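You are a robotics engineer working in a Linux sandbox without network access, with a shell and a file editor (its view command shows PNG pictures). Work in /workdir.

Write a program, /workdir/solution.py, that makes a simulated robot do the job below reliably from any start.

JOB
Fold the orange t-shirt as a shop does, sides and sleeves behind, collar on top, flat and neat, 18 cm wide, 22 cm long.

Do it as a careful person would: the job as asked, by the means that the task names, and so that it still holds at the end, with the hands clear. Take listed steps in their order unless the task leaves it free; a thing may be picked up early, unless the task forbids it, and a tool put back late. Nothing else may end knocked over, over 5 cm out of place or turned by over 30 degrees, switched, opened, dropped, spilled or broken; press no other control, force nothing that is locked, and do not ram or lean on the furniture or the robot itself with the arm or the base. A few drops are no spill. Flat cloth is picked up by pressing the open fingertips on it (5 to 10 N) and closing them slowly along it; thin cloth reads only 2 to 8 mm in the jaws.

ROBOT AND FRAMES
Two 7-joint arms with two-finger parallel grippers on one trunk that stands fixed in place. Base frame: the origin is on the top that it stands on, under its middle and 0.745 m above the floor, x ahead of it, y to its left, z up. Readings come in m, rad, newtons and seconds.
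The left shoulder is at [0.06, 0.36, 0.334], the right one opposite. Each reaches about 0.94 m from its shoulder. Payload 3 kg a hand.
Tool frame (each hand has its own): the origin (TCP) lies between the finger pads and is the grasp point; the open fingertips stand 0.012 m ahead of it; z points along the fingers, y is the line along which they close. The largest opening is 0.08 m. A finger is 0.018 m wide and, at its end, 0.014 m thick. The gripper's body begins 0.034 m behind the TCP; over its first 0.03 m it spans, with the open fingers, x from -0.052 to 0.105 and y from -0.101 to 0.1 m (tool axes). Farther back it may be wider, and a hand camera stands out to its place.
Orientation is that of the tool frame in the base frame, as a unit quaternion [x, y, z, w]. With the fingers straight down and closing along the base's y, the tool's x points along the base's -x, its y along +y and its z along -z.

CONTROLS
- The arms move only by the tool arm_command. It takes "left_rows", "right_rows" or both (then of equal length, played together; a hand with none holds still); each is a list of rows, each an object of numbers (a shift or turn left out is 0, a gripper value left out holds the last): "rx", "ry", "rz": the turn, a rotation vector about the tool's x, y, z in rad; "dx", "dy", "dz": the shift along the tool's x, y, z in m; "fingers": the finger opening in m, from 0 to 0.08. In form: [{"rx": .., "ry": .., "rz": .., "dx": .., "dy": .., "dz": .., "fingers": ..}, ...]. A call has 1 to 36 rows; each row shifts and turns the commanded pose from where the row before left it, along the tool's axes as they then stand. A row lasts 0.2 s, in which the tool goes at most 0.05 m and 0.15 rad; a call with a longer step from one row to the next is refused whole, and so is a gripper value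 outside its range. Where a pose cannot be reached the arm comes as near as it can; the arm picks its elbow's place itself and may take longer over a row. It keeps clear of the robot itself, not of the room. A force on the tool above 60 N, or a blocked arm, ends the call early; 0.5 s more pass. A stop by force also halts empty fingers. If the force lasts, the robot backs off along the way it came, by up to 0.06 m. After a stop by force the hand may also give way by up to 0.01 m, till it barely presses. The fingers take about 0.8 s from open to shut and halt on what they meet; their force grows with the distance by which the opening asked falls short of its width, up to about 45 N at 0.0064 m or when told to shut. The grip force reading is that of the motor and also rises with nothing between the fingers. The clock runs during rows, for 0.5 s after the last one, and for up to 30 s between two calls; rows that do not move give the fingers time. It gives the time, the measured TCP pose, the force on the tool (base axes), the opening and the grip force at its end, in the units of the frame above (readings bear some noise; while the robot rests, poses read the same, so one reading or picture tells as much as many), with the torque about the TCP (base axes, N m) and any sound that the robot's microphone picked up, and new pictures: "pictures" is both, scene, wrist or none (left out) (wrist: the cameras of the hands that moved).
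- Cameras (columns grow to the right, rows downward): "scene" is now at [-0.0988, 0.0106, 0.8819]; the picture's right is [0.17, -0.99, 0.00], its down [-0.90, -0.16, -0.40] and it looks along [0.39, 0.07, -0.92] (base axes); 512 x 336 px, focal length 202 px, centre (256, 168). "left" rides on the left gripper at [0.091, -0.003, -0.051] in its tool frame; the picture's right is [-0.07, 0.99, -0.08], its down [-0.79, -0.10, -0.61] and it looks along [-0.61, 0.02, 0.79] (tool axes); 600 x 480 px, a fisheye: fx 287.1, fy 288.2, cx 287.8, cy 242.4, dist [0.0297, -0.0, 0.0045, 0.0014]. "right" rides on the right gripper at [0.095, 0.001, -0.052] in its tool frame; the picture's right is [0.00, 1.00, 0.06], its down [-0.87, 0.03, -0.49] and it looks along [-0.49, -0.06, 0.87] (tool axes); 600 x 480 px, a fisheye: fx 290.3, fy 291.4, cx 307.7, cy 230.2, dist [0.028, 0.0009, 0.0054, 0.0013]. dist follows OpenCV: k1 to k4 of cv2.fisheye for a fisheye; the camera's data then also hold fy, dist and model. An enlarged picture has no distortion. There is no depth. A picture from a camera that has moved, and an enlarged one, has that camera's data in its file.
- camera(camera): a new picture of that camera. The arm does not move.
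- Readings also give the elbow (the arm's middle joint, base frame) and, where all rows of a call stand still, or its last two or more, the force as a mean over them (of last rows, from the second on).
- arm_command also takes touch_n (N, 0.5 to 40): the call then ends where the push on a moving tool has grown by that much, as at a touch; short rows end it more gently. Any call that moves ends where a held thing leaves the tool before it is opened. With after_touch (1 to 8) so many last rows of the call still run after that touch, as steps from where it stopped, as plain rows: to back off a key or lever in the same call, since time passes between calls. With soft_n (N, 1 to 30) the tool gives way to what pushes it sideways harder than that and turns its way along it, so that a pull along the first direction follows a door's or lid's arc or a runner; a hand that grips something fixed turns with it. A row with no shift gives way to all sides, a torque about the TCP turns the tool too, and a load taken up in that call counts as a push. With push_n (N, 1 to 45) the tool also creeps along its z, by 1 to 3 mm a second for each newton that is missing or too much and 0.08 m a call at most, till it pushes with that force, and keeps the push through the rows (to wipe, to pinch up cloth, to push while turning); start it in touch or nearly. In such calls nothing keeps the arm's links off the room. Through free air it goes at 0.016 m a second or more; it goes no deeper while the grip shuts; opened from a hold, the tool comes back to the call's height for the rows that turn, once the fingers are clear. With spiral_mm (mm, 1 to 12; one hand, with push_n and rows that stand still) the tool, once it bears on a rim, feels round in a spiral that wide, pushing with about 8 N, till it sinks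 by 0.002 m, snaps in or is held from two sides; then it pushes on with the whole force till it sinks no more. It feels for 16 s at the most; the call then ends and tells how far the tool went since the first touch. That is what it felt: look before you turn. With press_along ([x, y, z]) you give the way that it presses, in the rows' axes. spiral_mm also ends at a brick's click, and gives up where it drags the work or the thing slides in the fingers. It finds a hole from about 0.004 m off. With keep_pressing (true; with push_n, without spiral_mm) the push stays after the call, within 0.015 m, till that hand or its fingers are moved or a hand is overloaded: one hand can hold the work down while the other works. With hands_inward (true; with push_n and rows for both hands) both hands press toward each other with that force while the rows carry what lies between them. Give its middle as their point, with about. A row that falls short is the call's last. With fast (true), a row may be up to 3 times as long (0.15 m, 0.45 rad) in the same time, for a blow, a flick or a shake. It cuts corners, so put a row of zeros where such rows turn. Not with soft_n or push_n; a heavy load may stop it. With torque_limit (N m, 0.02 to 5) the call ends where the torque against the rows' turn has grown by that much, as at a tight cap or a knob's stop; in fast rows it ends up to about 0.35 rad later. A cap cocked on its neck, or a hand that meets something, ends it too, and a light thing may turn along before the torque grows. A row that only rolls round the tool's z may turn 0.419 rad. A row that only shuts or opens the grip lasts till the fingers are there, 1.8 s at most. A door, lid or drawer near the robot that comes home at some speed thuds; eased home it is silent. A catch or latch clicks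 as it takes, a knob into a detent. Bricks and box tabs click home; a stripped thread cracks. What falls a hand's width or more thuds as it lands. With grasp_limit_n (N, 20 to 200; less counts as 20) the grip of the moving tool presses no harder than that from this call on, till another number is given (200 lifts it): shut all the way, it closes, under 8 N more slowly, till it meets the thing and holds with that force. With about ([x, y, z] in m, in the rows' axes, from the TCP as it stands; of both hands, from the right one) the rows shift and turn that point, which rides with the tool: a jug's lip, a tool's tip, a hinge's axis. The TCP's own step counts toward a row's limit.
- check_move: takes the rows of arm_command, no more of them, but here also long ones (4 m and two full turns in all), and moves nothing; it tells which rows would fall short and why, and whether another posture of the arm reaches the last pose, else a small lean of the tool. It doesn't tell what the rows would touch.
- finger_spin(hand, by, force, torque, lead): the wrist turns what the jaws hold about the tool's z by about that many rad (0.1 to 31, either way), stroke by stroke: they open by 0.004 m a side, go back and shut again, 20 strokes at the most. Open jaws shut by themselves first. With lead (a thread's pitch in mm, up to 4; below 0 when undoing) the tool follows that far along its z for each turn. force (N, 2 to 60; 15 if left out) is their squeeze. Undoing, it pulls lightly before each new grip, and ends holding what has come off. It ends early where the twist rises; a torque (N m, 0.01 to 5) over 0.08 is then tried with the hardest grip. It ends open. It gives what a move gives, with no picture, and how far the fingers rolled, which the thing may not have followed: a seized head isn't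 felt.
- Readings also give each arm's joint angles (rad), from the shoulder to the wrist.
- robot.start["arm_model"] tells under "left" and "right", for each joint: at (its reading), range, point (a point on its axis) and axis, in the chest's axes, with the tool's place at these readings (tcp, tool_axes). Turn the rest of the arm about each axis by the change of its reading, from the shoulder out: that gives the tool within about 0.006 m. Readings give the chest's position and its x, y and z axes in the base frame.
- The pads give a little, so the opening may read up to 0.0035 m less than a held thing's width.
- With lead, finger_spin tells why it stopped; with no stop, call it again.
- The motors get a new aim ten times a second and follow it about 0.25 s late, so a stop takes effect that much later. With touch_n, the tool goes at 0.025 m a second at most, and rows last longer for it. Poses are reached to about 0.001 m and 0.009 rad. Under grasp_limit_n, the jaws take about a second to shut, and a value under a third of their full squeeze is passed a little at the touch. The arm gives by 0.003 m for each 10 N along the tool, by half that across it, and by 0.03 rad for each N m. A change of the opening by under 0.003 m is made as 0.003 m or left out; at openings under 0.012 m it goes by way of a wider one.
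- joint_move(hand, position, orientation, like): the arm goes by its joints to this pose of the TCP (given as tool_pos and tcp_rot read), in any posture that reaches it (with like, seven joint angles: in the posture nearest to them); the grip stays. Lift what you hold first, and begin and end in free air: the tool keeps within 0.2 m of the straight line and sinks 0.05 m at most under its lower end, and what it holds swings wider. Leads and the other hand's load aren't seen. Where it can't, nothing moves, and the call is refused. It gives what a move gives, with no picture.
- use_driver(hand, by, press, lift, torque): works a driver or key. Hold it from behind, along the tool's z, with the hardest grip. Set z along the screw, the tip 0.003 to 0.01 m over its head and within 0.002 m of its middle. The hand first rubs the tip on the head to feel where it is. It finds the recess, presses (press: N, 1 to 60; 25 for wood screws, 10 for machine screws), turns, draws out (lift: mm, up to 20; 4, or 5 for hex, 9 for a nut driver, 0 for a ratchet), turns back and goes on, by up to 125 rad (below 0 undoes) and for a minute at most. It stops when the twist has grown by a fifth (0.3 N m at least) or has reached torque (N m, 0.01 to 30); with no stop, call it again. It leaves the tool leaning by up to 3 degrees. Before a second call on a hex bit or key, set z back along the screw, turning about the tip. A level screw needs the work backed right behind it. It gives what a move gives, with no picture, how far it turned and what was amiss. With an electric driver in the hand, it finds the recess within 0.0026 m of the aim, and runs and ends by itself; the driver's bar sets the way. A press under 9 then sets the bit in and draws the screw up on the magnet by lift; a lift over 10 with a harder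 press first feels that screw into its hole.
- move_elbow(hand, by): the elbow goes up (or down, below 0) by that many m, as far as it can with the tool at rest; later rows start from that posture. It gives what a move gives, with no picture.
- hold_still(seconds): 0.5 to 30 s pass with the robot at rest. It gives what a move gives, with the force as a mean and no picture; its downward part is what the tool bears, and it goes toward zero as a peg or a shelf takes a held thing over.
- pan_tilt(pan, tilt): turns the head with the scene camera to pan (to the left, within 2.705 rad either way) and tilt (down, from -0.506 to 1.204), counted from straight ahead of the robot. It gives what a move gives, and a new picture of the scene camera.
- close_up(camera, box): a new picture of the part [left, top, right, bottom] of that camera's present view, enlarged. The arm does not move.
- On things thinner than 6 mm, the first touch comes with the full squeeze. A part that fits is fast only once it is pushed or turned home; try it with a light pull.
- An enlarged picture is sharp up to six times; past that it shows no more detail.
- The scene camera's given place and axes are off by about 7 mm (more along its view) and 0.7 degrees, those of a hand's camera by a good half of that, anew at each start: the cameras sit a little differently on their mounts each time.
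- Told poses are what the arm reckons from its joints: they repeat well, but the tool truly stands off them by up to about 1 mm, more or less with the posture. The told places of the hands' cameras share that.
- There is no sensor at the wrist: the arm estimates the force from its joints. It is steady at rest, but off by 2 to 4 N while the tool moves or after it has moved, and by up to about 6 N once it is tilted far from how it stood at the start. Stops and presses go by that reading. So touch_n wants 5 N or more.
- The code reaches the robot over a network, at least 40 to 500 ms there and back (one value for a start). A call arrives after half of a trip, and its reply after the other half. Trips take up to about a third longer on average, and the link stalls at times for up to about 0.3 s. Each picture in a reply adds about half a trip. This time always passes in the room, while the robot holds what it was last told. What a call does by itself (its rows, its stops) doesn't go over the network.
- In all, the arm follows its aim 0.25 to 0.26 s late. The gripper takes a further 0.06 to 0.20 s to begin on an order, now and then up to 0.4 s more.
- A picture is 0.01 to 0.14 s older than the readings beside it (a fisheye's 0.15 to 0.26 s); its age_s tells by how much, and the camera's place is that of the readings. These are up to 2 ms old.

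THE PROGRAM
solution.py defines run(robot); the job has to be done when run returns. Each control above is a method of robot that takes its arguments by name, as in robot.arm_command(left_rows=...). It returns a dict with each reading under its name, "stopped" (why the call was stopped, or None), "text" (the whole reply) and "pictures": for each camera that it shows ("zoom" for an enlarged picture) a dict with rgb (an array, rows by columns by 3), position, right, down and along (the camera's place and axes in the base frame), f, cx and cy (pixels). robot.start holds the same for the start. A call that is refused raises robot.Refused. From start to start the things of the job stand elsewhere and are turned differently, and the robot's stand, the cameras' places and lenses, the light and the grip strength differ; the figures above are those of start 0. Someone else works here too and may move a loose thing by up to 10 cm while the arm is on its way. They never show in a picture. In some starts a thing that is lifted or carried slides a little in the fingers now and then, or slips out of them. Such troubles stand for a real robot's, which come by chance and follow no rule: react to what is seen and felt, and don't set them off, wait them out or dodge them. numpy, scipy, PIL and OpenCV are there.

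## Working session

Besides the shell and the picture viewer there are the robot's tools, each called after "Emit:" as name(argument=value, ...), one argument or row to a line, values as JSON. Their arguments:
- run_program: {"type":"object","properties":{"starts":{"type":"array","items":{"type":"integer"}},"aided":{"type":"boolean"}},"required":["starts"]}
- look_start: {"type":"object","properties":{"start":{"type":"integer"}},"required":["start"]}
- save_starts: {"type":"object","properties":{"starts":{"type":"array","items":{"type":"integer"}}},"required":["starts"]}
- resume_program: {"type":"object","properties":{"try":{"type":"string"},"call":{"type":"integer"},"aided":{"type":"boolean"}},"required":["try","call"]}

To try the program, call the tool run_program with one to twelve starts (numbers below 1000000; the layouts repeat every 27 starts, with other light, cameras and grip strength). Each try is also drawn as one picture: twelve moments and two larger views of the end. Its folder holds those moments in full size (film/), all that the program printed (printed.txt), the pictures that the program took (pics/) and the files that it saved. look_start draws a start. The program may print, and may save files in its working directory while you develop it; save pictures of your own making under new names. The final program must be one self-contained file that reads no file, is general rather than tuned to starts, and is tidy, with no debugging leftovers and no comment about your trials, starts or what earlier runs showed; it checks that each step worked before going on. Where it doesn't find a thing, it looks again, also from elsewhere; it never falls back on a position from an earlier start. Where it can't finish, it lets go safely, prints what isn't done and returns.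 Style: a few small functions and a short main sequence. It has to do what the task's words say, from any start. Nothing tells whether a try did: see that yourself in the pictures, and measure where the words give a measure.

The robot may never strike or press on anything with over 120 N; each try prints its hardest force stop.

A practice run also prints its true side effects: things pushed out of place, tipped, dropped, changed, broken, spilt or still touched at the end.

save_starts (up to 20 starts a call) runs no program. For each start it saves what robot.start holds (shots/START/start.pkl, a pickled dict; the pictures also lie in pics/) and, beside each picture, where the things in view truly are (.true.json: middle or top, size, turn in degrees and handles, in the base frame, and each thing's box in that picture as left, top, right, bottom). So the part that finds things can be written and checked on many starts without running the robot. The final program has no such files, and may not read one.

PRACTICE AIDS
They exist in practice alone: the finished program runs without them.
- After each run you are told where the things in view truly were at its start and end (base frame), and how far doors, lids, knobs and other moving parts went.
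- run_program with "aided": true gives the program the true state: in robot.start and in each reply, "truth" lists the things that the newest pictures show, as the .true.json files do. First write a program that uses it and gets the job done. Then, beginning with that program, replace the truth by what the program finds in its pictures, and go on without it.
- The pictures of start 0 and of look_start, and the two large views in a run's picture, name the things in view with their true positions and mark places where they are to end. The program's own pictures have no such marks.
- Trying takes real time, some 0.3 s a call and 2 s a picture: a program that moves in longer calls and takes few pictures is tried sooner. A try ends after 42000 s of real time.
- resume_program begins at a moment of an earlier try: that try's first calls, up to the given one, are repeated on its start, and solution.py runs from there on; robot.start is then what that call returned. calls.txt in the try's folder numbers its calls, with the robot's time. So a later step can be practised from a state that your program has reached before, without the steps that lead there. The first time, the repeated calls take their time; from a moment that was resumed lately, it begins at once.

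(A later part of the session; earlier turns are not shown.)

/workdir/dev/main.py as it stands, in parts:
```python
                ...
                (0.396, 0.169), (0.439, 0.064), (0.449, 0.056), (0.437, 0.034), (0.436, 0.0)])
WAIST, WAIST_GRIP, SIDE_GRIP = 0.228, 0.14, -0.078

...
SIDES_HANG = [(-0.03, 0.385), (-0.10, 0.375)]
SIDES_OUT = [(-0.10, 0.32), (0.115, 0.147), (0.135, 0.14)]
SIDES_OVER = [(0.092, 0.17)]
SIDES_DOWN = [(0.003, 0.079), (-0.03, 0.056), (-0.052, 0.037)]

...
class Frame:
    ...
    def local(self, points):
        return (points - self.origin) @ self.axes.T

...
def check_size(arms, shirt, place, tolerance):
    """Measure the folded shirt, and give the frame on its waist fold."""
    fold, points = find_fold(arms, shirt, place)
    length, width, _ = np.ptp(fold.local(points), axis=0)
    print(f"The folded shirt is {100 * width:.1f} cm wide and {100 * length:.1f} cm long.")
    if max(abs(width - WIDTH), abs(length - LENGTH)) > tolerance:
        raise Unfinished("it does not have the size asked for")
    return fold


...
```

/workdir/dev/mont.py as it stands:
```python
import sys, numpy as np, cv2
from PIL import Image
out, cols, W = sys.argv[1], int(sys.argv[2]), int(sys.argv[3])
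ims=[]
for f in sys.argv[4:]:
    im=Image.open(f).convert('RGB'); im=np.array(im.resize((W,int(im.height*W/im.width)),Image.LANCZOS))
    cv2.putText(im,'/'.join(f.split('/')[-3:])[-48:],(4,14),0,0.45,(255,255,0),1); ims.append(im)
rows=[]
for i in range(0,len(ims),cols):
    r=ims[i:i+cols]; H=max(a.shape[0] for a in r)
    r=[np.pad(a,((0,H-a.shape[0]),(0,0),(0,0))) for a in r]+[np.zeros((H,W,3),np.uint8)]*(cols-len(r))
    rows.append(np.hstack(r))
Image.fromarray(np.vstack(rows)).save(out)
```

Emit:
run_program(
  starts=[10807,10973,9630,8869,9429,11664,11854,12045,12235,12429,12619,12810],
  aided=true,
)

```text
start 10807: the program ran to its end; ended at 220 s after 80 calls; force stops 0; side effects: none; picture: runs/023_start10807/film.png
truly, at the start (base frame, m): orange t-shirt middle [0.425, 0.107, -0.007], its own corners (two of the hem, then the upper outer ends) [[0.23, 0.315, -0.007], [0.165, -0.011, -0.007], [0.487, -0.163, -0.006], [0.586, 0.332, -0.006]], the middle of its top edge [0.623, 0.067, -0.007], 100% lying open; waybill printer middle [0.424, -0.276, 0.046], turned -91.0 degrees; orange plug middle [0.278, -0.218, -0.004], turned 18.0 degrees; desk scanner middle [0.376, -0.446, 0.074], turned -84.0 degrees
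truly, at the end (base frame, m): orange t-shirt middle [0.437, 0.06, 0.002], its own corners (two of the hem, then the upper outer ends) [[0.522, 0.096, -0.008], [0.535, 0.101, -0.008], [0.424, 0.118, 0.0], [0.476, 0.016, -0.008]], the middle of its top edge [0.539, 0.102, 0.009], 27% lying open; waybill printer middle [0.424, -0.276, 0.046], turned -91.0 degrees; desk scanner middle [0.376, -0.446, 0.074], turned -84.0 degrees; orange plug middle [0.278, -0.218, -0.004], turned 18.0 degrees; white plug middle [0.179, -0.337, -0.004], turned 50.0 degrees
The folded shirt is 18.8 cm wide and 22.4 cm long.
The folded shirt is 18.3 cm wide and 22.3 cm long.

start 10973: the program ran to its end; ended at 219 s after 75 calls; force stops 0; side effects: none; picture: runs/023_start10973/film.png
truly, at the start (base frame, m): orange t-shirt middle [0.447, 0.099, 0.0], its own corners (two of the hem, then the upper outer ends) [[0.202, 0.246, 0.0], [0.229, -0.086, 0.0], [0.581, -0.144, 0.001], [0.54, 0.359, 0.001]], the middle of its top edge [0.649, 0.115, 0.0], 100% lying open; waybill printer middle [0.412, -0.294, 0.053], turned -94.0 degrees; orange plug middle [0.312, -0.243, 0.003], turned 26.0 degrees
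truly, at the end (base frame, m): orange t-shirt middle [0.447, 0.061, 0.009], its own corners (two of the hem, then the upper outer ends) [[0.544, 0.085, -0.001], [0.547, 0.102, 0.002], [0.441, 0.125, 0.009], [0.481, 0.005, -0.001]], the middle of its top edge [0.544, 0.103, 0.014], 27% lying open; waybill printer middle [0.412, -0.294, 0.053], turned -94.0 degrees; desk scanner middle [0.382, -0.431, 0.081], turned -96.0 degrees; orange plug middle [0.312, -0.243, 0.003], turned 26.0 degrees; white plug middle [0.124, -0.284, 0.003], turned -29.0 degrees; black plug middle [0.196, -0.488, 0.004], turned -4.0 degrees
The folded shirt is 18.0 cm wide and 22.9 cm long.
The folded shirt is 17.9 cm wide and 22.9 cm long.

start 9630: the program ran to its end; ended at 156 s after 61 calls; force stops 0; side effects: none; picture: runs/023_start9630/film.png
truly, at the start (base frame, m): orange t-shirt middle [0.399, 0.251, -0.005], its own corners (two of the hem, then the upper outer ends) [[0.163, 0.412, -0.005], [0.171, 0.079, -0.005], [0.519, 0.001, -0.004], [0.508, 0.506, -0.004]], the middle of its top edge [0.602, 0.255, -0.005], 100% lying open; waybill printer middle [0.404, -0.16, 0.049], turned -98.0 degrees; orange plug middle [0.29, -0.091, -0.001], turned 38.0 degrees; white plug middle [0.242, -0.142, -0.001], turned 3.0 degrees; desk scanner middle [0.47, -0.315, 0.076], turned -84.0 degrees
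truly, at the end (base frame, m): orange t-shirt middle [0.439, 0.178, 0.005], its own corners (two of the hem, then the upper outer ends) [[0.526, 0.23, -0.005], [0.547, 0.233, -0.005], [0.411, 0.224, 0.002], [0.495, 0.14, -0.006]], the middle of its top edge [0.528, 0.233, 0.011], 25% lying open; waybill printer middle [0.404, -0.16, 0.049], turned -98.0 degrees; desk scanner middle [0.47, -0.315, 0.076], turned -84.0 degrees; black plug middle [0.275, -0.403, 0.0], turned 6.0 degrees; white plug middle [0.242, -0.142, -0.001], turned 3.0 degrees; orange plug middle [0.29, -0.091, -0.001], turned 38.0 degrees; booking computer middle [0.469, -0.51, 0.025], turned -81.0 degrees
The folded shirt is 17.5 cm wide and 22.7 cm long.
The folded shirt is 17.3 cm wide and 22.5 cm long.

start 8869: the program ran to its end; ended at 158 s after 61 calls; force stops 0; side effects: none; picture: runs/023_start8869/film.png
truly, at the start (base frame, m): orange t-shirt middle [0.378, 0.114, -0.004], its own corners (two of the hem, then the upper outer ends) [[0.124, 0.245, -0.005], [0.173, -0.084, -0.004], [0.528, -0.118, -0.004], [0.453, 0.381, -0.004]], the middle of its top edge [0.578, 0.144, -0.005], 100% lying open; waybill printer middle [0.364, -0.288, 0.049], turned -94.0 degrees; orange plug middle [0.265, -0.24, -0.001], turned -35.0 degrees
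truly, at the end (base frame, m): orange t-shirt middle [0.407, 0.063, 0.005], its own corners (two of the hem, then the upper outer ends) [[0.505, 0.098, -0.005], [0.496, 0.103, 0.0], [0.398, 0.113, 0.002], [0.446, 0.007, -0.005]], the middle of its top edge [0.51, 0.099, 0.011], 26% lying open; waybill printer middle [0.364, -0.288, 0.049], turned -94.0 degrees; desk scanner middle [0.347, -0.443, 0.077], turned -87.0 degrees; orange plug middle [0.265, -0.24, -0.001], turned -35.0 degrees; white plug middle [0.143, -0.268, -0.001], turned -29.0 degrees
The folded shirt is 17.3 cm wide and 22.8 cm long.
The folded shirt is 17.6 cm wide and 22.6 cm long.

start 9429: the program ran to its end; ended at 208 s after 74 calls; force stops 0; side effects: none; picture: runs/023_start9429/film.png
truly, at the start (base frame, m): orange t-shirt middle [0.463, 0.179, -0.002], its own corners (two of the hem, then the upper outer ends) [[0.21, 0.311, -0.003], [0.258, -0.019, -0.002], [0.613, -0.054, -0.002], [0.54, 0.446, -0.002]], the middle of its top edge [0.664, 0.209, -0.003], 100% lying open; waybill printer middle [0.462, -0.135, 0.051], turned -52.0 degrees; desk scanner middle [0.497, -0.283, 0.079], turned -63.0 degrees
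truly, at the end (base frame, m): orange t-shirt middle [0.434, 0.185, 0.007], its own corners (two of the hem, then the upper outer ends) [[0.515, 0.232, -0.003], [0.514, 0.249, 0.0], [0.418, 0.233, 0.004], [0.483, 0.135, -0.003]], the middle of its top edge [0.527, 0.247, 0.009], 25% lying open; desk scanner middle [0.497, -0.283, 0.079], turned -63.0 degrees; waybill printer middle [0.462, -0.135, 0.051], turned -52.0 degrees; orange plug middle [0.348, -0.169, 0.001], turned 35.0 degrees; black plug middle [0.317, -0.392, 0.002], turned 6.0 degrees; white plug middle [0.256, -0.128, 0.001], turned -40.0 degrees; booking computer middle [0.51, -0.492, 0.028], turned -84.0 degrees
The folded shirt is 17.1 cm wide and 22.8 cm long.
The folded shirt is 17.2 cm wide and 22.8 cm long.

start 11664: the program ran to its end; ended at 177 s after 74 calls; force stops 0; side effects: none; picture: runs/023_start11664/film.png
truly, at the start (base frame, m): orange t-shirt middle [0.301, 0.108, -0.003], its own corners (two of the hem, then the upper outer ends) [[0.046, 0.237, -0.003], [0.097, -0.092, -0.003], [0.452, -0.124, -0.002], [0.376, 0.374, -0.002]], the middle of its top edge [0.501, 0.138, -0.003], 100% lying open; waybill printer middle [0.389, -0.246, 0.051], turned -96.0 degrees
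truly, at the end (base frame, m): orange t-shirt middle [0.394, 0.07, 0.006], its own corners (two of the hem, then the upper outer ends) [[0.478, 0.092, -0.004], [0.507, 0.125, -0.001], [0.381, 0.112, 0.003], [0.421, 0.022, -0.004]], the middle of its top edge [0.491, 0.118, 0.006], 27% lying open; waybill printer middle [0.389, -0.246, 0.051], turned -96.0 degrees; desk scanner middle [0.408, -0.396, 0.078], turned -86.0 degrees; orange plug middle [0.271, -0.283, 0.001], turned -53.0 degrees; white plug middle [0.212, -0.261, 0.001], turned 14.0 degrees; black plug middle [0.21, -0.477, 0.002], turned 4.0 degrees
The folded shirt is 20.6 cm wide and 23.3 cm long.
The folded shirt is 20.0 cm wide and 23.1 cm long.

start 11854: the program ran to its end; ended at 189 s after 74 calls; force stops 0; side effects: none; picture: runs/023_start11854/film.png
truly, at the start (base frame, m): orange t-shirt middle [0.322, 0.093, -0.006], its own corners (two of the hem, then the upper outer ends) [[0.069, 0.225, -0.006], [0.115, -0.104, -0.006], [0.47, -0.141, -0.005], [0.4, 0.358, -0.005]], the middle of its top edge [0.522, 0.121, -0.006], 100% lying open; waybill printer middle [0.419, -0.282, 0.047], turned -85.0 degrees
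truly, at the end (base frame, m): orange t-shirt middle [0.446, 0.059, 0.003], its own corners (two of the hem, then the upper outer ends) [[0.527, 0.091, -0.007], [0.536, 0.113, -0.006], [0.44, 0.111, 0.001], [0.486, 0.014, -0.007]], the middle of its top edge [0.542, 0.117, -0.002], 26% lying open; waybill printer middle [0.419, -0.282, 0.047], turned -85.0 degrees; orange plug middle [0.309, -0.259, -0.003], turned -23.0 degrees; desk scanner middle [0.429, -0.44, 0.075], turned -87.0 degrees; white plug middle [0.2, -0.308, -0.003], turned 56.0 degrees; black plug middle [0.233, -0.511, -0.002], turned 2.0 degrees
The folded shirt is 18.1 cm wide and 23.2 cm long.
The folded shirt is 18.1 cm wide and 23.3 cm long.

start 12045: the program ran to its end; ended at 203 s after 74 calls; force stops 0; side effects: none; picture: runs/023_start12045/film.png
truly, at the start (base frame, m): orange t-shirt middle [0.368, 0.086, -0.004], its own corners (two of the hem, then the upper outer ends) [[0.129, 0.242, -0.005], [0.144, -0.09, -0.004], [0.493, -0.161, -0.004], [0.471, 0.343, -0.004]], the middle of its top edge [0.571, 0.095, -0.005], 100% lying open; waybill printer middle [0.406, -0.273, 0.049], turned -125.0 degrees
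truly, at the end (base frame, m): orange t-shirt middle [0.449, 0.056, 0.008], its own corners (two of the hem, then the upper outer ends) [[0.546, 0.072, -0.005], [0.548, 0.099, -0.003], [0.449, 0.088, 0.007], [0.477, 0.027, -0.006]], the middle of its top edge [0.552, 0.094, 0.006], 24% lying open; waybill printer middle [0.406, -0.273, 0.049], turned -125.0 degrees; desk scanner middle [0.433, -0.433, 0.076], turned -95.0 degrees; orange plug middle [0.244, -0.242, -0.001], turned 3.0 degrees; white plug middle [0.136, -0.271, -0.001], turned -53.0 degrees; black plug middle [0.225, -0.482, 0.0], turned -5.0 degrees
The folded shirt is 17.4 cm wide and 23.3 cm long.
The folded shirt is 17.6 cm wide and 23.2 cm long.

start 12235: the program ran to its end; ended at 189 s after 74 calls; force stops 0; side effects: none; picture: runs/023_start12235/film.png
truly, at the start (base frame, m): orange t-shirt middle [0.388, 0.071, -0.005], its own corners (two of the hem, then the upper outer ends) [[0.186, 0.272, -0.006], [0.132, -0.056, -0.005], [0.46, -0.197, -0.005], [0.542, 0.301, -0.005]], the middle of its top edge [0.588, 0.038, -0.006], 100% lying open; waybill printer middle [0.45, -0.298, 0.048], turned -97.0 degrees; orange plug middle [0.321, -0.2, -0.002], turned 48.0 degrees; desk scanner middle [0.433, -0.437, 0.075], turned -97.0 degrees
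truly, at the end (base frame, m): orange t-shirt middle [0.443, 0.062, 0.004], its own corners (two of the hem, then the upper outer ends) [[0.538, 0.079, -0.006], [0.551, 0.095, -0.001], [0.434, 0.113, 0.001], [0.472, 0.005, -0.007]], the middle of its top edge [0.548, 0.095, 0.006], 26% lying open; waybill printer middle [0.45, -0.298, 0.048], turned -97.0 degrees; desk scanner middle [0.433, -0.437, 0.075], turned -97.0 degrees; orange plug middle [0.321, -0.2, -0.002], turned 48.0 degrees; white plug middle [0.168, -0.288, -0.002], turned -17.0 degrees; black plug middle [0.223, -0.481, -0.001], turned -7.0 degrees
The folded shirt is 17.8 cm wide and 22.7 cm long.
The folded shirt is 18.0 cm wide and 22.7 cm long.

start 12429: the program ran to its end; ended at 202 s after 74 calls; force stops 0; side effects: none; picture: runs/023_start12429/film.png
truly, at the start (base frame, m): orange t-shirt middle [0.394, 0.066, 0.001], its own corners (two of the hem, then the upper outer ends) [[0.15, 0.214, 0.0], [0.175, -0.118, 0.001], [0.527, -0.177, 0.001], [0.489, 0.326, 0.001]], the middle of its top edge [0.596, 0.081, 0.0], 100% lying open; waybill printer middle [0.408, -0.274, 0.054], turned -95.0 degrees; desk scanner middle [0.407, -0.431, 0.082], turned -87.0 degrees; orange plug middle [0.306, -0.218, 0.004], turned -58.0 degrees
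truly, at the end (base frame, m): orange t-shirt middle [0.442, 0.06, 0.01], its own corners (two of the hem, then the upper outer ends) [[0.53, 0.083, 0.0], [0.543, 0.094, 0.001], [0.446, 0.115, 0.007], [0.469, 0.003, -0.001]], the middle of its top edge [0.544, 0.099, 0.014], 25% lying open; waybill printer middle [0.408, -0.274, 0.054], turned -95.0 degrees; desk scanner middle [0.407, -0.431, 0.082], turned -87.0 degrees; orange plug middle [0.306, -0.218, 0.004], turned -58.0 degrees; white plug middle [0.212, -0.297, 0.004], turned -1.0 degrees; black plug middle [0.211, -0.505, 0.005], turned -7.0 degrees
The folded shirt is 18.2 cm wide and 22.5 cm long.
The folded shirt is 18.0 cm wide and 22.6 cm long.

start 12619: the program ran to its end; ended at 224 s after 88 calls; force stops 0; side effects: none; picture: runs/023_start12619/film.png
truly, at the start (base frame, m): orange t-shirt middle [0.332, 0.059, -0.005], its own corners (two of the hem, then the upper outer ends) [[0.101, 0.227, -0.006], [0.099, -0.106, -0.005], [0.444, -0.195, -0.005], [0.448, 0.31, -0.005]], the middle of its top edge [0.534, 0.057, -0.006], 100% lying open; waybill printer middle [0.401, -0.293, 0.048], turned -81.0 degrees; orange plug middle [0.293, -0.279, -0.002], turned -29.0 degrees; desk scanner middle [0.392, -0.451, 0.075], turned -107.0 degrees; white plug middle [0.193, -0.29, -0.002], turned -52.0 degrees
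truly, at the end (base frame, m): orange t-shirt middle [0.443, 0.06, 0.003], its own corners (two of the hem, then the upper outer ends) [[0.529, 0.086, -0.006], [0.549, 0.094, -0.004], [0.451, 0.126, 0.003], [0.477, 0.007, -0.006]], the middle of its top edge [0.548, 0.101, 0.002], 27% lying open; waybill printer middle [0.401, -0.293, 0.048], turned -81.0 degrees; orange plug middle [0.293, -0.279, -0.002], turned -29.0 degrees; desk scanner middle [0.392, -0.451, 0.075], turned -107.0 degrees; white plug middle [0.193, -0.29, -0.002], turned -52.0 degrees
The folded shirt is 18.4 cm wide and 22.9 cm long.
The folded shirt is 18.3 cm wide and 22.7 cm long.

start 12810: the program ran to its end; ended at 189 s after 74 calls; force stops 0; side effects: none; picture: runs/023_start12810/film.png
truly, at the start (base frame, m): orange t-shirt middle [0.423, 0.177, -0.002], its own corners (two of the hem, then the upper outer ends) [[0.2, 0.355, -0.003], [0.182, 0.023, -0.002], [0.523, -0.081, -0.002], [0.551, 0.422, -0.002]], the middle of its top edge [0.625, 0.166, -0.003], 100% lying open; waybill printer middle [0.467, -0.172, 0.051], turned -136.0 degrees
truly, at the end (base frame, m): orange t-shirt middle [0.437, 0.154, 0.007], its own corners (two of the hem, then the upper outer ends) [[0.523, 0.202, -0.003], [0.532, 0.213, 0.0], [0.41, 0.205, 0.005], [0.489, 0.119, -0.003]], the middle of its top edge [0.532, 0.209, 0.011], 27% lying open; waybill printer middle [0.467, -0.172, 0.051], turned -136.0 degrees; desk scanner middle [0.512, -0.323, 0.078], turned -84.0 degrees; orange plug middle [0.336, -0.187, 0.001], turned -46.0 degrees; black plug middle [0.316, -0.411, 0.002], turned 6.0 degrees; white plug middle [0.248, -0.139, 0.001], turned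 31.0 degrees
The folded shirt is 18.4 cm wide and 22.8 cm long.
The folded shirt is 18.4 cm wide and 22.5 cm long.
```

```bash
cd /workdir && OMP_NUM_THREADS=1 python dev/acc.py 023; python dev/rect.py 023; python dev/sm.py 023 | grep start | cut -c1-220; python dev/mont.py dev/m2.png 4 450 runs/023_start*/measure1.png
```

```text
                    W    L Wmed Lmed  top rimz  out neck hemL hemR  alL  alR  slv  out apex  end
023_start11664    187  235  177  212   31   11   -2  -13  -15   -2  -25   17  -15   -3   -8  -25
023_start11854    176  227  170  217   30    9   -1   -4  -14   -0  -26   -7    1  -13  -14  -20
023_start12045    172  235  164  207   37   15   -1   -8  -18    6  -14   -2    4   -7  -12  -37
023_start12235    180  227  171  212   33   10   -2  -10  -11   -1  -15    3   -4   -5   -7  -21
023_start12429    178  227  171  207   31   14   -1   -1  -10   -4  -19   -3   -3   -4   -5  -13
023_start12619    184  236  179  221   26   10   -1    0   -7   -7  -23   -2    2   -1   -7  -14
023_start12810    188  230  179  209   28   12   -1   -4   -1    3  -11    2   16   -2   -6  -13
023_start8869     176  226  169  211   32    6   -0   -9    1    9   -5  -11    5    0   -2  -12
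023_start9429     173  230  167  219   30   12   -0    0   -6    9  -18  -10    4   -2   -1  -16
023_start9630     172  222  167  209   30    8   -3   -5   -1  -11   -3   16   15   -4   -4  -13
  mean            179  229  171  212   31   11   -1   -5   -8    0  -16    0    2   -4   -7  -18 
023_start10807    191  232  184  214   29    5   -1  -10    3    1  -18   -4    1   -4   -5   -4
  mean            191  232  184  214   29    5   -1  -10    3    1  -18   -4    1   -4   -5   -4 pinch1
023_start10973    179  231  172  213   27   10   -0   -2  -16   -2   -7    2   -6  -10  -10  -22
  mean            179  231  172  213   27   10   -0   -2  -16   -2   -7    2   -6  -10  -10  -22 pinch2
start8869 pinch ['4.3/4.7', '7.4/7.0'] end ['7.4/7.0'] half ['215'] said ['17.3', '22.8', '17.6', '22.6'] []
start9429 pinch ['3.2/4.8', '7.6/8.0'] end ['6.8/7.8'] half ['218'] said ['17.1', '22.8', '17.2', '22.8'] []
start9630 pinch ['4.3/4.8', '6.5/6.8'] end ['6.3/6.6'] half ['219'] said ['17.5', '22.7', '17.3', '22.5'] []
start10807 pinch ['5.0/5.7', '39.9/39.3', '3.4/5.0', '6.6/7.7'] end ['6.4/7.6'] half ['209'] said ['18.8', '22.4', '18.3', '22.3'] []
start10973 pinch ['5.5/5.4', '7.4/7.7', '64.6/64.7', '7.4/7.6'] end ['7.2/7.4'] half ['218'] said ['18.0', '22.9', '17.9', '22.9'] []
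start11664 pinch ['4.2/4.2', '7.0/7.7'] end ['6.7/7.4'] half ['224'] said ['20.6', '23.3', '20.0', '23.1'] []
start11854 pinch ['4.2/4.2', '6.1/6.1'] end ['6.1/6.1'] half ['227'] said ['18.1', '23.2', '18.1', '23.3'] []
start12045 pinch ['4.1/5.2', '5.9/7.4'] end ['5.9/7.0'] half ['222'] said ['17.4', '23.3', '17.6', '23.2'] []
start12235 pinch ['3.3/5.2', '6.7/7.0'] end ['6.3/6.7'] half ['217'] said ['17.8', '22.7', '18.0', '22.7'] []
start12429 pinch ['3.2/3.2', '6.3/7.0'] end ['5.9/7.0'] half ['216'] said ['18.2', '22.5', '18.0', '22.6'] []
start12619 pinch ['3.2/3.6', '7.6/8.3'] end ['6.8/7.9'] half ['217'] said ['18.4', '22.9', '18.3', '22.7'] []
start12810 pinch ['4.4/5.1', '6.8/6.8'] end ['6.5/6.8'] half ['215'] said ['18.4', '22.8', '18.4', '22.5'] []
```

View /workdir/dev/m1.png

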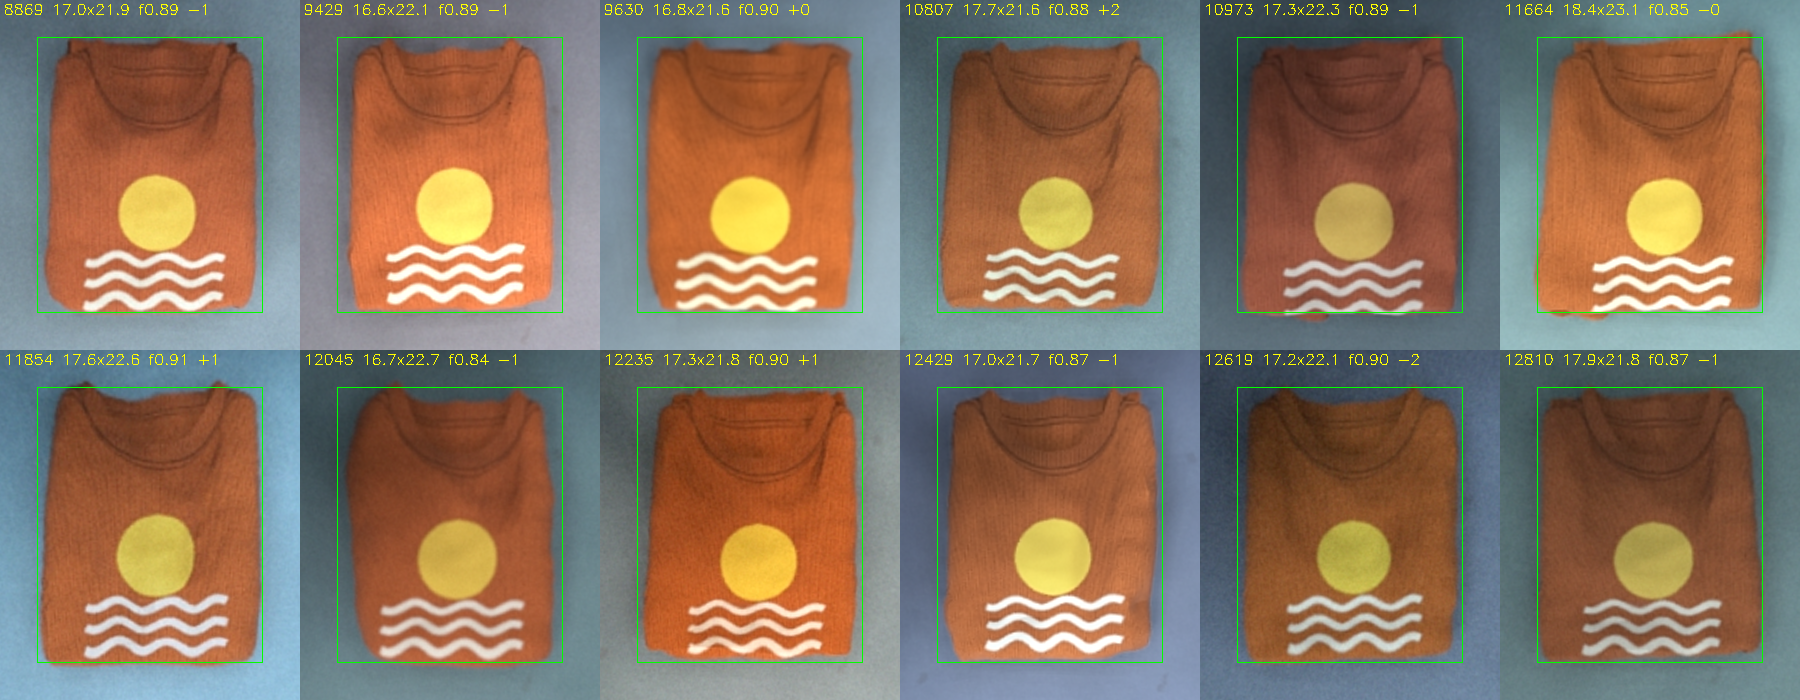

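```bash
cd /workdir && cp dev/main.py dev/main_023.py && python - <<'EOF'
s=open('dev/main.py').read()
def rep(a,b):
    global s
    assert s.count(a)==1,(a,s.count(a)); s=s.replace(a,b)
rep("0.228, 0.14, -0.078","0.228, 0.14, -0.081")
rep("(0.115, 0.147), (0.135, 0.14)]","(0.115, 0.151), (0.135, 0.144)]")
rep("[(0.092, 0.17)]","[(0.092, 0.174)]")
rep("[(0.003, 0.079), (-0.03, 0.056), (-0.052, 0.037)]","[(0.0, 0.078), (-0.034, 0.055), (-0.056, 0.037)]")
rep("    length, width, _ = np.ptp(fold.local(points), axis=0)\n","    width, length = sorted(cv2.minAreaRect(points[:, :2].astype(np.float32))[1])\n")
open('dev/main.py','w').write(s)
import random
random.seed(5)
L=list(range(27)); random.shuffle(L)
print([27*random.randrange(600,36000)+l for l in L])
EOF
cp dev/main.py solution.py; python -c "import solution"; ls runs/023_start9630; head -20 runs/023_start9630/calls.txt
```

```text
[705296, 298603, 143482, 261750, 803313, 240394, 250208, 19356, 25614, 386827, 397473, 309666, 310787, 528108, 571206, 368123, 970327, 378547, 337649, 364554, 694294, 544907, 54373, 655301, 750380, 309860, 274015]
calls.txt
film
film.png
final.png
joints.txt
log.txt
measure1.png
measure2.png
measure3.png
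mid.png
pics
printed.txt
shirt.pkl
solution.py
truth.jsonl
1 3.6 s arm_command
2 3.7 s camera
3 9.5 s arm_command
4 10.3 s arm_command
5 16.2 s arm_command
6 17.0 s arm_command
7 19.0 s arm_command
8 19.8 s arm_command
9 24.4 s arm_command
10 27.6 s arm_command
11 29.4 s arm_command
12 30.2 s arm_command
13 31.8 s arm_command
14 34.9 s arm_command
15 37.9 s arm_command
16 44.9 s arm_command
17 47.5 s arm_command
18 50.5 s arm_command
19 55.1 s arm_command
20 56.5 s arm_command
```

Emit:
run_program(
  starts=[705296,298603,143482,261750,803313,240394,250208,19356,25614,386827,397473,309666],
)

```text
start 705296: the program ran to its end; ended at 194 s after 70 calls; force stops 0; side effects: none; picture: runs/024_start705296/film.png
truly, at the start (base frame, m): orange t-shirt middle [0.293, 0.088, -0.007], its own corners (two of the hem, then the upper outer ends) [[0.059, 0.25, -0.007], [0.064, -0.083, -0.007], [0.411, -0.163, -0.006], [0.403, 0.342, -0.006]], the middle of its top edge [0.496, 0.091, -0.007], 100% lying open; waybill printer middle [0.349, -0.239, 0.047], turned -100.0 degrees
truly, at the end (base frame, m): orange t-shirt middle [0.408, 0.075, 0.002], its own corners (two of the hem, then the upper outer ends) [[0.494, 0.11, -0.007], [0.518, 0.099, -0.007], [0.395, 0.13, 0.0], [0.439, 0.033, -0.008]], the middle of its top edge [0.501, 0.124, -0.001], 27% lying open; waybill printer middle [0.349, -0.239, 0.047], turned -100.0 degrees; desk scanner middle [0.352, -0.39, 0.074], turned -96.0 degrees; orange plug middle [0.247, -0.279, -0.003], turned 8.0 degrees; white plug middle [0.141, -0.224, -0.003], turned -20.0 degrees; black plug middle [0.189, -0.482, -0.002], turned 0.0 degrees
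The folded shirt is 18.7 cm wide and 22.6 cm long.
The folded shirt is 18.6 cm wide and 22.4 cm long.

start 298603: the program ran to its end; ended at 189 s after 70 calls; force stops 0; side effects: none; picture: runs/024_start298603/film.png
truly, at the start (base frame, m): orange t-shirt middle [0.332, 0.058, -0.005], its own corners (two of the hem, then the upper outer ends) [[0.101, 0.226, -0.006], [0.099, -0.106, -0.005], [0.444, -0.195, -0.005], [0.448, 0.31, -0.005]], the middle of its top edge [0.534, 0.057, -0.006], 100% lying open; waybill printer middle [0.401, -0.293, 0.048], turned -81.0 degrees; orange plug middle [0.292, -0.279, -0.002], turned -29.0 degrees; desk scanner middle [0.392, -0.451, 0.075], turned -107.0 degrees; white plug middle [0.193, -0.29, -0.002], turned -52.0 degrees
truly, at the end (base frame, m): orange t-shirt middle [0.444, 0.055, 0.003], its own corners (two of the hem, then the upper outer ends) [[0.527, 0.077, -0.006], [0.554, 0.09, -0.004], [0.453, 0.116, 0.002], [0.476, 0.012, -0.007]], the middle of its top edge [0.546, 0.097, 0.001], 28% lying open; waybill printer middle [0.401, -0.293, 0.048], turned -81.0 degrees; orange plug middle [0.292, -0.279, -0.002], turned -29.0 degrees; desk scanner middle [0.392, -0.451, 0.075], turned -107.0 degrees; white plug middle [0.193, -0.29, -0.002], turned -52.0 degrees
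The folded shirt is 18.9 cm wide and 23.6 cm long.
The folded shirt is 18.7 cm wide and 23.4 cm long.

start 143482: the program ran to its end; ended at 198 s after 70 calls; force stops 0; side effects: none; picture: runs/024_start143482/film.png
truly, at the start (base frame, m): orange t-shirt middle [0.388, 0.071, -0.005], its own corners (two of the hem, then the upper outer ends) [[0.186, 0.272, -0.006], [0.132, -0.056, -0.005], [0.46, -0.197, -0.005], [0.542, 0.301, -0.005]], the middle of its top edge [0.588, 0.038, -0.006], 100% lying open; waybill printer middle [0.45, -0.298, 0.048], turned -97.0 degrees; orange plug middle [0.321, -0.2, -0.002], turned 48.0 degrees
truly, at the end (base frame, m): orange t-shirt middle [0.447, 0.06, 0.003], its own corners (two of the hem, then the upper outer ends) [[0.535, 0.074, -0.006], [0.563, 0.081, -0.004], [0.451, 0.115, 0.002], [0.481, 0.021, -0.007]], the middle of its top edge [0.552, 0.096, 0.002], 28% lying open; waybill printer middle [0.45, -0.298, 0.048], turned -97.0 degrees; desk scanner middle [0.433, -0.437, 0.075], turned -97.0 degrees; orange plug middle [0.321, -0.2, -0.002], turned 48.0 degrees; white plug middle [0.168, -0.288, -0.002], turned -17.0 degrees; black plug middle [0.223, -0.481, -0.001], turned -7.0 degrees
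The folded shirt is 18.9 cm wide and 23.1 cm long.
The folded shirt is 18.9 cm wide and 23.0 cm long.

start 261750: the program ran to its end; ended at 182 s after 70 calls; force stops 0; side effects: none; picture: runs/024_start261750/film.png
truly, at the start (base frame, m): orange t-shirt middle [0.423, 0.177, -0.002], its own corners (two of the hem, then the upper outer ends) [[0.2, 0.356, -0.003], [0.182, 0.023, -0.002], [0.523, -0.081, -0.002], [0.551, 0.423, -0.002]], the middle of its top edge [0.625, 0.166, -0.003], 100% lying open; waybill printer middle [0.467, -0.172, 0.051], turned -136.0 degrees; orange plug middle [0.336, -0.187, 0.001], turned -46.0 degrees; white plug middle [0.248, -0.139, 0.001], turned 31.0 degrees
truly, at the end (base frame, m): orange t-shirt middle [0.442, 0.152, 0.008], its own corners (two of the hem, then the upper outer ends) [[0.538, 0.18, -0.003], [0.537, 0.206, 0.003], [0.43, 0.197, 0.004], [0.502, 0.095, -0.004]], the middle of its top edge [0.532, 0.212, 0.008], 25% lying open; waybill printer middle [0.467, -0.172, 0.051], turned -136.0 degrees; desk scanner middle [0.512, -0.323, 0.078], turned -84.0 degrees; orange plug middle [0.336, -0.187, 0.001], turned -46.0 degrees; black plug middle [0.316, -0.411, 0.002], turned 6.0 degrees; white plug middle [0.248, -0.139, 0.001], turned 31.0 degrees
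The folded shirt is 16.0 cm wide and 22.6 cm long.
The folded shirt is 16.1 cm wide and 22.4 cm long.

start 803313: the program ran to its end; ended at 187 s after 70 calls; force stops 0; side effects: none; picture: runs/024_start803313/film.png
truly, at the start (base frame, m): orange t-shirt middle [0.394, 0.066, 0.001], its own corners (two of the hem, then the upper outer ends) [[0.15, 0.214, 0.0], [0.175, -0.118, 0.001], [0.527, -0.177, 0.001], [0.489, 0.326, 0.001]], the middle of its top edge [0.596, 0.081, 0.0], 100% lying open; waybill printer middle [0.408, -0.274, 0.054], turned -95.0 degrees
truly, at the end (base frame, m): orange t-shirt middle [0.447, 0.057, 0.011], its own corners (two of the hem, then the upper outer ends) [[0.54, 0.073, 0.0], [0.556, 0.088, 0.003], [0.444, 0.114, 0.01], [0.461, 0.017, 0.0]], the middle of its top edge [0.545, 0.099, 0.018], 25% lying open; waybill printer middle [0.408, -0.274, 0.054], turned -95.0 degrees; desk scanner middle [0.407, -0.431, 0.082], turned -87.0 degrees; orange plug middle [0.306, -0.218, 0.004], turned -58.0 degrees; white plug middle [0.212, -0.297, 0.004], turned -1.0 degrees; black plug middle [0.211, -0.505, 0.005], turned -7.0 degrees
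The folded shirt is 17.0 cm wide and 22.3 cm long.
The folded shirt is 16.8 cm wide and 22.4 cm long.

start 240394: the program ran to its end; ended at 201 s after 75 calls; force stops 0; side effects: none; picture: runs/024_start240394/film.png
truly, at the start (base frame, m): orange t-shirt middle [0.377, 0.114, -0.004], its own corners (two of the hem, then the upper outer ends) [[0.124, 0.245, -0.005], [0.173, -0.084, -0.004], [0.528, -0.118, -0.004], [0.453, 0.381, -0.004]], the middle of its top edge [0.578, 0.144, -0.005], 100% lying open; waybill printer middle [0.364, -0.288, 0.049], turned -94.0 degrees
truly, at the end (base frame, m): orange t-shirt middle [0.409, 0.061, 0.006], its own corners (two of the hem, then the upper outer ends) [[0.503, 0.083, -0.005], [0.499, 0.077, -0.005], [0.398, 0.119, 0.003], [0.451, 0.024, -0.005]], the middle of its top edge [0.511, 0.092, 0.008], 27% lying open; waybill printer middle [0.364, -0.288, 0.049], turned -94.0 degrees; desk scanner middle [0.347, -0.443, 0.077], turned -87.0 degrees; orange plug middle [0.265, -0.24, -0.001], turned -35.0 degrees; white plug middle [0.143, -0.268, -0.001], turned -29.0 degrees
The folded shirt is 18.8 cm wide and 22.8 cm long.
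The folded shirt is 18.8 cm wide and 22.5 cm long.

start 250208: the program ran to its end; ended at 202 s after 70 calls; force stops 0; side effects: none; picture: runs/024_start250208/film.png
truly, at the start (base frame, m): orange t-shirt middle [0.326, 0.078, -0.004], its own corners (two of the hem, then the upper outer ends) [[0.093, 0.242, -0.005], [0.096, -0.091, -0.004], [0.443, -0.174, -0.004], [0.438, 0.331, -0.004]], the middle of its top edge [0.529, 0.079, -0.005], 100% lying open; waybill printer middle [0.324, -0.264, 0.049], turned -98.0 degrees; orange plug middle [0.195, -0.201, -0.001], turned -40.0 degrees
truly, at the end (base frame, m): orange t-shirt middle [0.391, 0.056, 0.004], its own corners (two of the hem, then the upper outer ends) [[0.476, 0.102, -0.005], [0.492, 0.1, -0.002], [0.384, 0.108, 0.002], [0.439, 0.01, -0.006]], the middle of its top edge [0.489, 0.107, 0.003], 26% lying open; waybill printer middle [0.324, -0.264, 0.049], turned -98.0 degrees; desk scanner middle [0.346, -0.408, 0.076], turned -86.0 degrees; orange plug middle [0.195, -0.201, -0.001], turned -40.0 degrees; white plug middle [0.167, -0.269, -0.001], turned -35.0 degrees; black plug middle [0.177, -0.473, 0.0], turned 0.0 degrees
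The folded shirt is 18.0 cm wide and 23.1 cm long.
The folded shirt is 17.7 cm wide and 23.0 cm long.

start 19356: the program ran to its end; ended at 153 s after 57 calls; force stops 0; side effects: none; picture: runs/024_start19356/film.png
truly, at the start (base frame, m): orange t-shirt middle [0.459, 0.209, 0.0], its own corners (two of the hem, then the upper outer ends) [[0.212, 0.352, 0.0], [0.245, 0.021, 0.0], [0.598, -0.03, 0.001], [0.547, 0.472, 0.001]], the middle of its top edge [0.661, 0.23, 0.0], 100% lying open; waybill printer middle [0.487, -0.215, 0.054], turned -76.0 degrees; orange plug middle [0.375, -0.212, 0.004], turned 17.0 degrees
truly, at the end (base frame, m): orange t-shirt middle [0.446, 0.096, 0.011], its own corners (two of the hem, then the upper outer ends) [[0.524, 0.13, 0.0], [0.532, 0.124, 0.004], [0.442, 0.151, 0.009], [0.475, 0.05, -0.001]], the middle of its top edge [0.536, 0.152, 0.005], 26% lying open; waybill printer middle [0.487, -0.215, 0.054], turned -76.0 degrees; orange plug middle [0.375, -0.212, 0.004], turned 17.0 degrees; white plug middle [0.306, -0.201, 0.004], turned -4.0 degrees; desk scanner middle [0.511, -0.371, 0.081], turned -86.0 degrees; black plug middle [0.313, -0.455, 0.005], turned 4.0 degrees
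The folded shirt is 18.2 cm wide and 23.1 cm long.
The folded shirt is 18.2 cm wide and 23.0 cm long.

start 25614: the program ran to its end; ended at 164 s after 57 calls; force stops 0; side effects: none; picture: runs/024_start25614/film.png
truly, at the start (base frame, m): orange t-shirt middle [0.399, 0.251, -0.005], its own corners (two of the hem, then the upper outer ends) [[0.163, 0.412, -0.005], [0.171, 0.079, -0.005], [0.519, 0.001, -0.004], [0.508, 0.506, -0.004]], the middle of its top edge [0.602, 0.255, -0.005], 100% lying open; waybill printer middle [0.404, -0.16, 0.049], turned -98.0 degrees; orange plug middle [0.29, -0.091, -0.001], turned 38.0 degrees
truly, at the end (base frame, m): orange t-shirt middle [0.438, 0.186, 0.004], its own corners (two of the hem, then the upper outer ends) [[0.516, 0.23, -0.005], [0.538, 0.237, -0.004], [0.432, 0.248, 0.003], [0.483, 0.151, -0.006]], the middle of its top edge [0.531, 0.246, 0.002], 27% lying open; waybill printer middle [0.404, -0.16, 0.049], turned -98.0 degrees; desk scanner middle [0.47, -0.315, 0.076], turned -84.0 degrees; black plug middle [0.275, -0.403, 0.0], turned 6.0 degrees; white plug middle [0.242, -0.142, -0.001], turned 3.0 degrees; orange plug middle [0.29, -0.091, -0.001], turned 38.0 degrees; booking computer middle [0.469, -0.51, 0.025], turned -81.0 degrees
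The folded shirt is 18.8 cm wide and 23.5 cm long.
The folded shirt is 18.8 cm wide and 23.4 cm long.

start 386827: the program ran to its end; ended at 191 s after 66 calls; force stops 0; side effects: none; picture: runs/024_start386827/film.png
truly, at the start (base frame, m): orange t-shirt middle [0.387, 0.089, -0.004], its own corners (two of the hem, then the upper outer ends) [[0.147, 0.243, -0.004], [0.164, -0.09, -0.004], [0.514, -0.157, -0.003], [0.488, 0.347, -0.003]], the middle of its top edge [0.589, 0.1, -0.004], 100% lying open; waybill printer middle [0.379, -0.302, 0.05], turned -94.0 degrees; orange plug middle [0.237, -0.302, 0.0], turned 54.0 degrees; desk scanner middle [0.359, -0.44, 0.077], turned -93.0 degrees
truly, at the end (base frame, m): orange t-shirt middle [0.422, 0.061, 0.006], its own corners (two of the hem, then the upper outer ends) [[0.516, 0.095, -0.004], [0.516, 0.082, -0.004], [0.417, 0.115, 0.01], [0.454, 0.019, -0.005]], the middle of its top edge [0.521, 0.098, 0.006], 27% lying open; waybill printer middle [0.379, -0.302, 0.05], turned -94.0 degrees; desk scanner middle [0.359, -0.44, 0.077], turned -93.0 degrees; orange plug middle [0.237, -0.302, 0.0], turned 54.0 degrees; white plug middle [0.158, -0.311, 0.0], turned 16.0 degrees
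The folded shirt is 19.2 cm wide and 22.6 cm long.
The folded shirt is 18.9 cm wide and 22.5 cm long.

start 397473: the program ran to its end; ended at 184 s after 70 calls; force stops 0; side effects: none; picture: runs/024_start397473/film.png
truly, at the start (base frame, m): orange t-shirt middle [0.463, 0.179, -0.002], its own corners (two of the hem, then the upper outer ends) [[0.21, 0.311, -0.003], [0.258, -0.019, -0.002], [0.613, -0.054, -0.002], [0.54, 0.446, -0.002]], the middle of its top edge [0.664, 0.209, -0.003], 100% lying open; waybill printer middle [0.462, -0.135, 0.051], turned -52.0 degrees
truly, at the end (base frame, m): orange t-shirt middle [0.436, 0.184, 0.009], its own corners (two of the hem, then the upper outer ends) [[0.521, 0.227, -0.003], [0.528, 0.24, 0.002], [0.423, 0.241, 0.01], [0.443, 0.142, -0.004]], the middle of its top edge [0.52, 0.254, 0.014], 25% lying open; desk scanner middle [0.497, -0.283, 0.079], turned -63.0 degrees; waybill printer middle [0.462, -0.135, 0.051], turned -52.0 degrees; orange plug middle [0.348, -0.169, 0.001], turned 35.0 degrees; black plug middle [0.317, -0.392, 0.002], turned 6.0 degrees; white plug middle [0.256, -0.128, 0.001], turned -40.0 degrees; booking computer middle [0.51, -0.492, 0.028], turned -84.0 degrees
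The folded shirt is 17.6 cm wide and 22.8 cm long.
The folded shirt is 17.8 cm wide and 22.6 cm long.

start 309666: the program ran to its end; ended at 233 s after 83 calls; force stops 0; side effects: none; picture: runs/024_start309666/film.png
truly, at the start (base frame, m): orange t-shirt middle [0.368, 0.086, -0.004], its own corners (two of the hem, then the upper outer ends) [[0.129, 0.242, -0.005], [0.144, -0.09, -0.004], [0.493, -0.161, -0.004], [0.471, 0.343, -0.004]], the middle of its top edge [0.571, 0.095, -0.005], 100% lying open; waybill printer middle [0.406, -0.273, 0.049], turned -125.0 degrees
truly, at the end (base frame, m): orange t-shirt middle [0.444, 0.062, 0.005], its own corners (two of the hem, then the upper outer ends) [[0.531, 0.086, -0.005], [0.55, 0.094, -0.005], [0.45, 0.125, 0.003], [0.479, 0.009, -0.006]], the middle of its top edge [0.549, 0.1, 0.005], 27% lying open; waybill printer middle [0.406, -0.273, 0.049], turned -125.0 degrees; desk scanner middle [0.433, -0.433, 0.076], turned -95.0 degrees; orange plug middle [0.244, -0.242, -0.001], turned 3.0 degrees; white plug middle [0.136, -0.271, -0.001], turned -53.0 degrees; black plug middle [0.225, -0.482, 0.0], turned -5.0 degrees
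The folded shirt is 18.0 cm wide and 22.9 cm long.
The folded shirt is 17.9 cm wide and 22.7 cm long.
```

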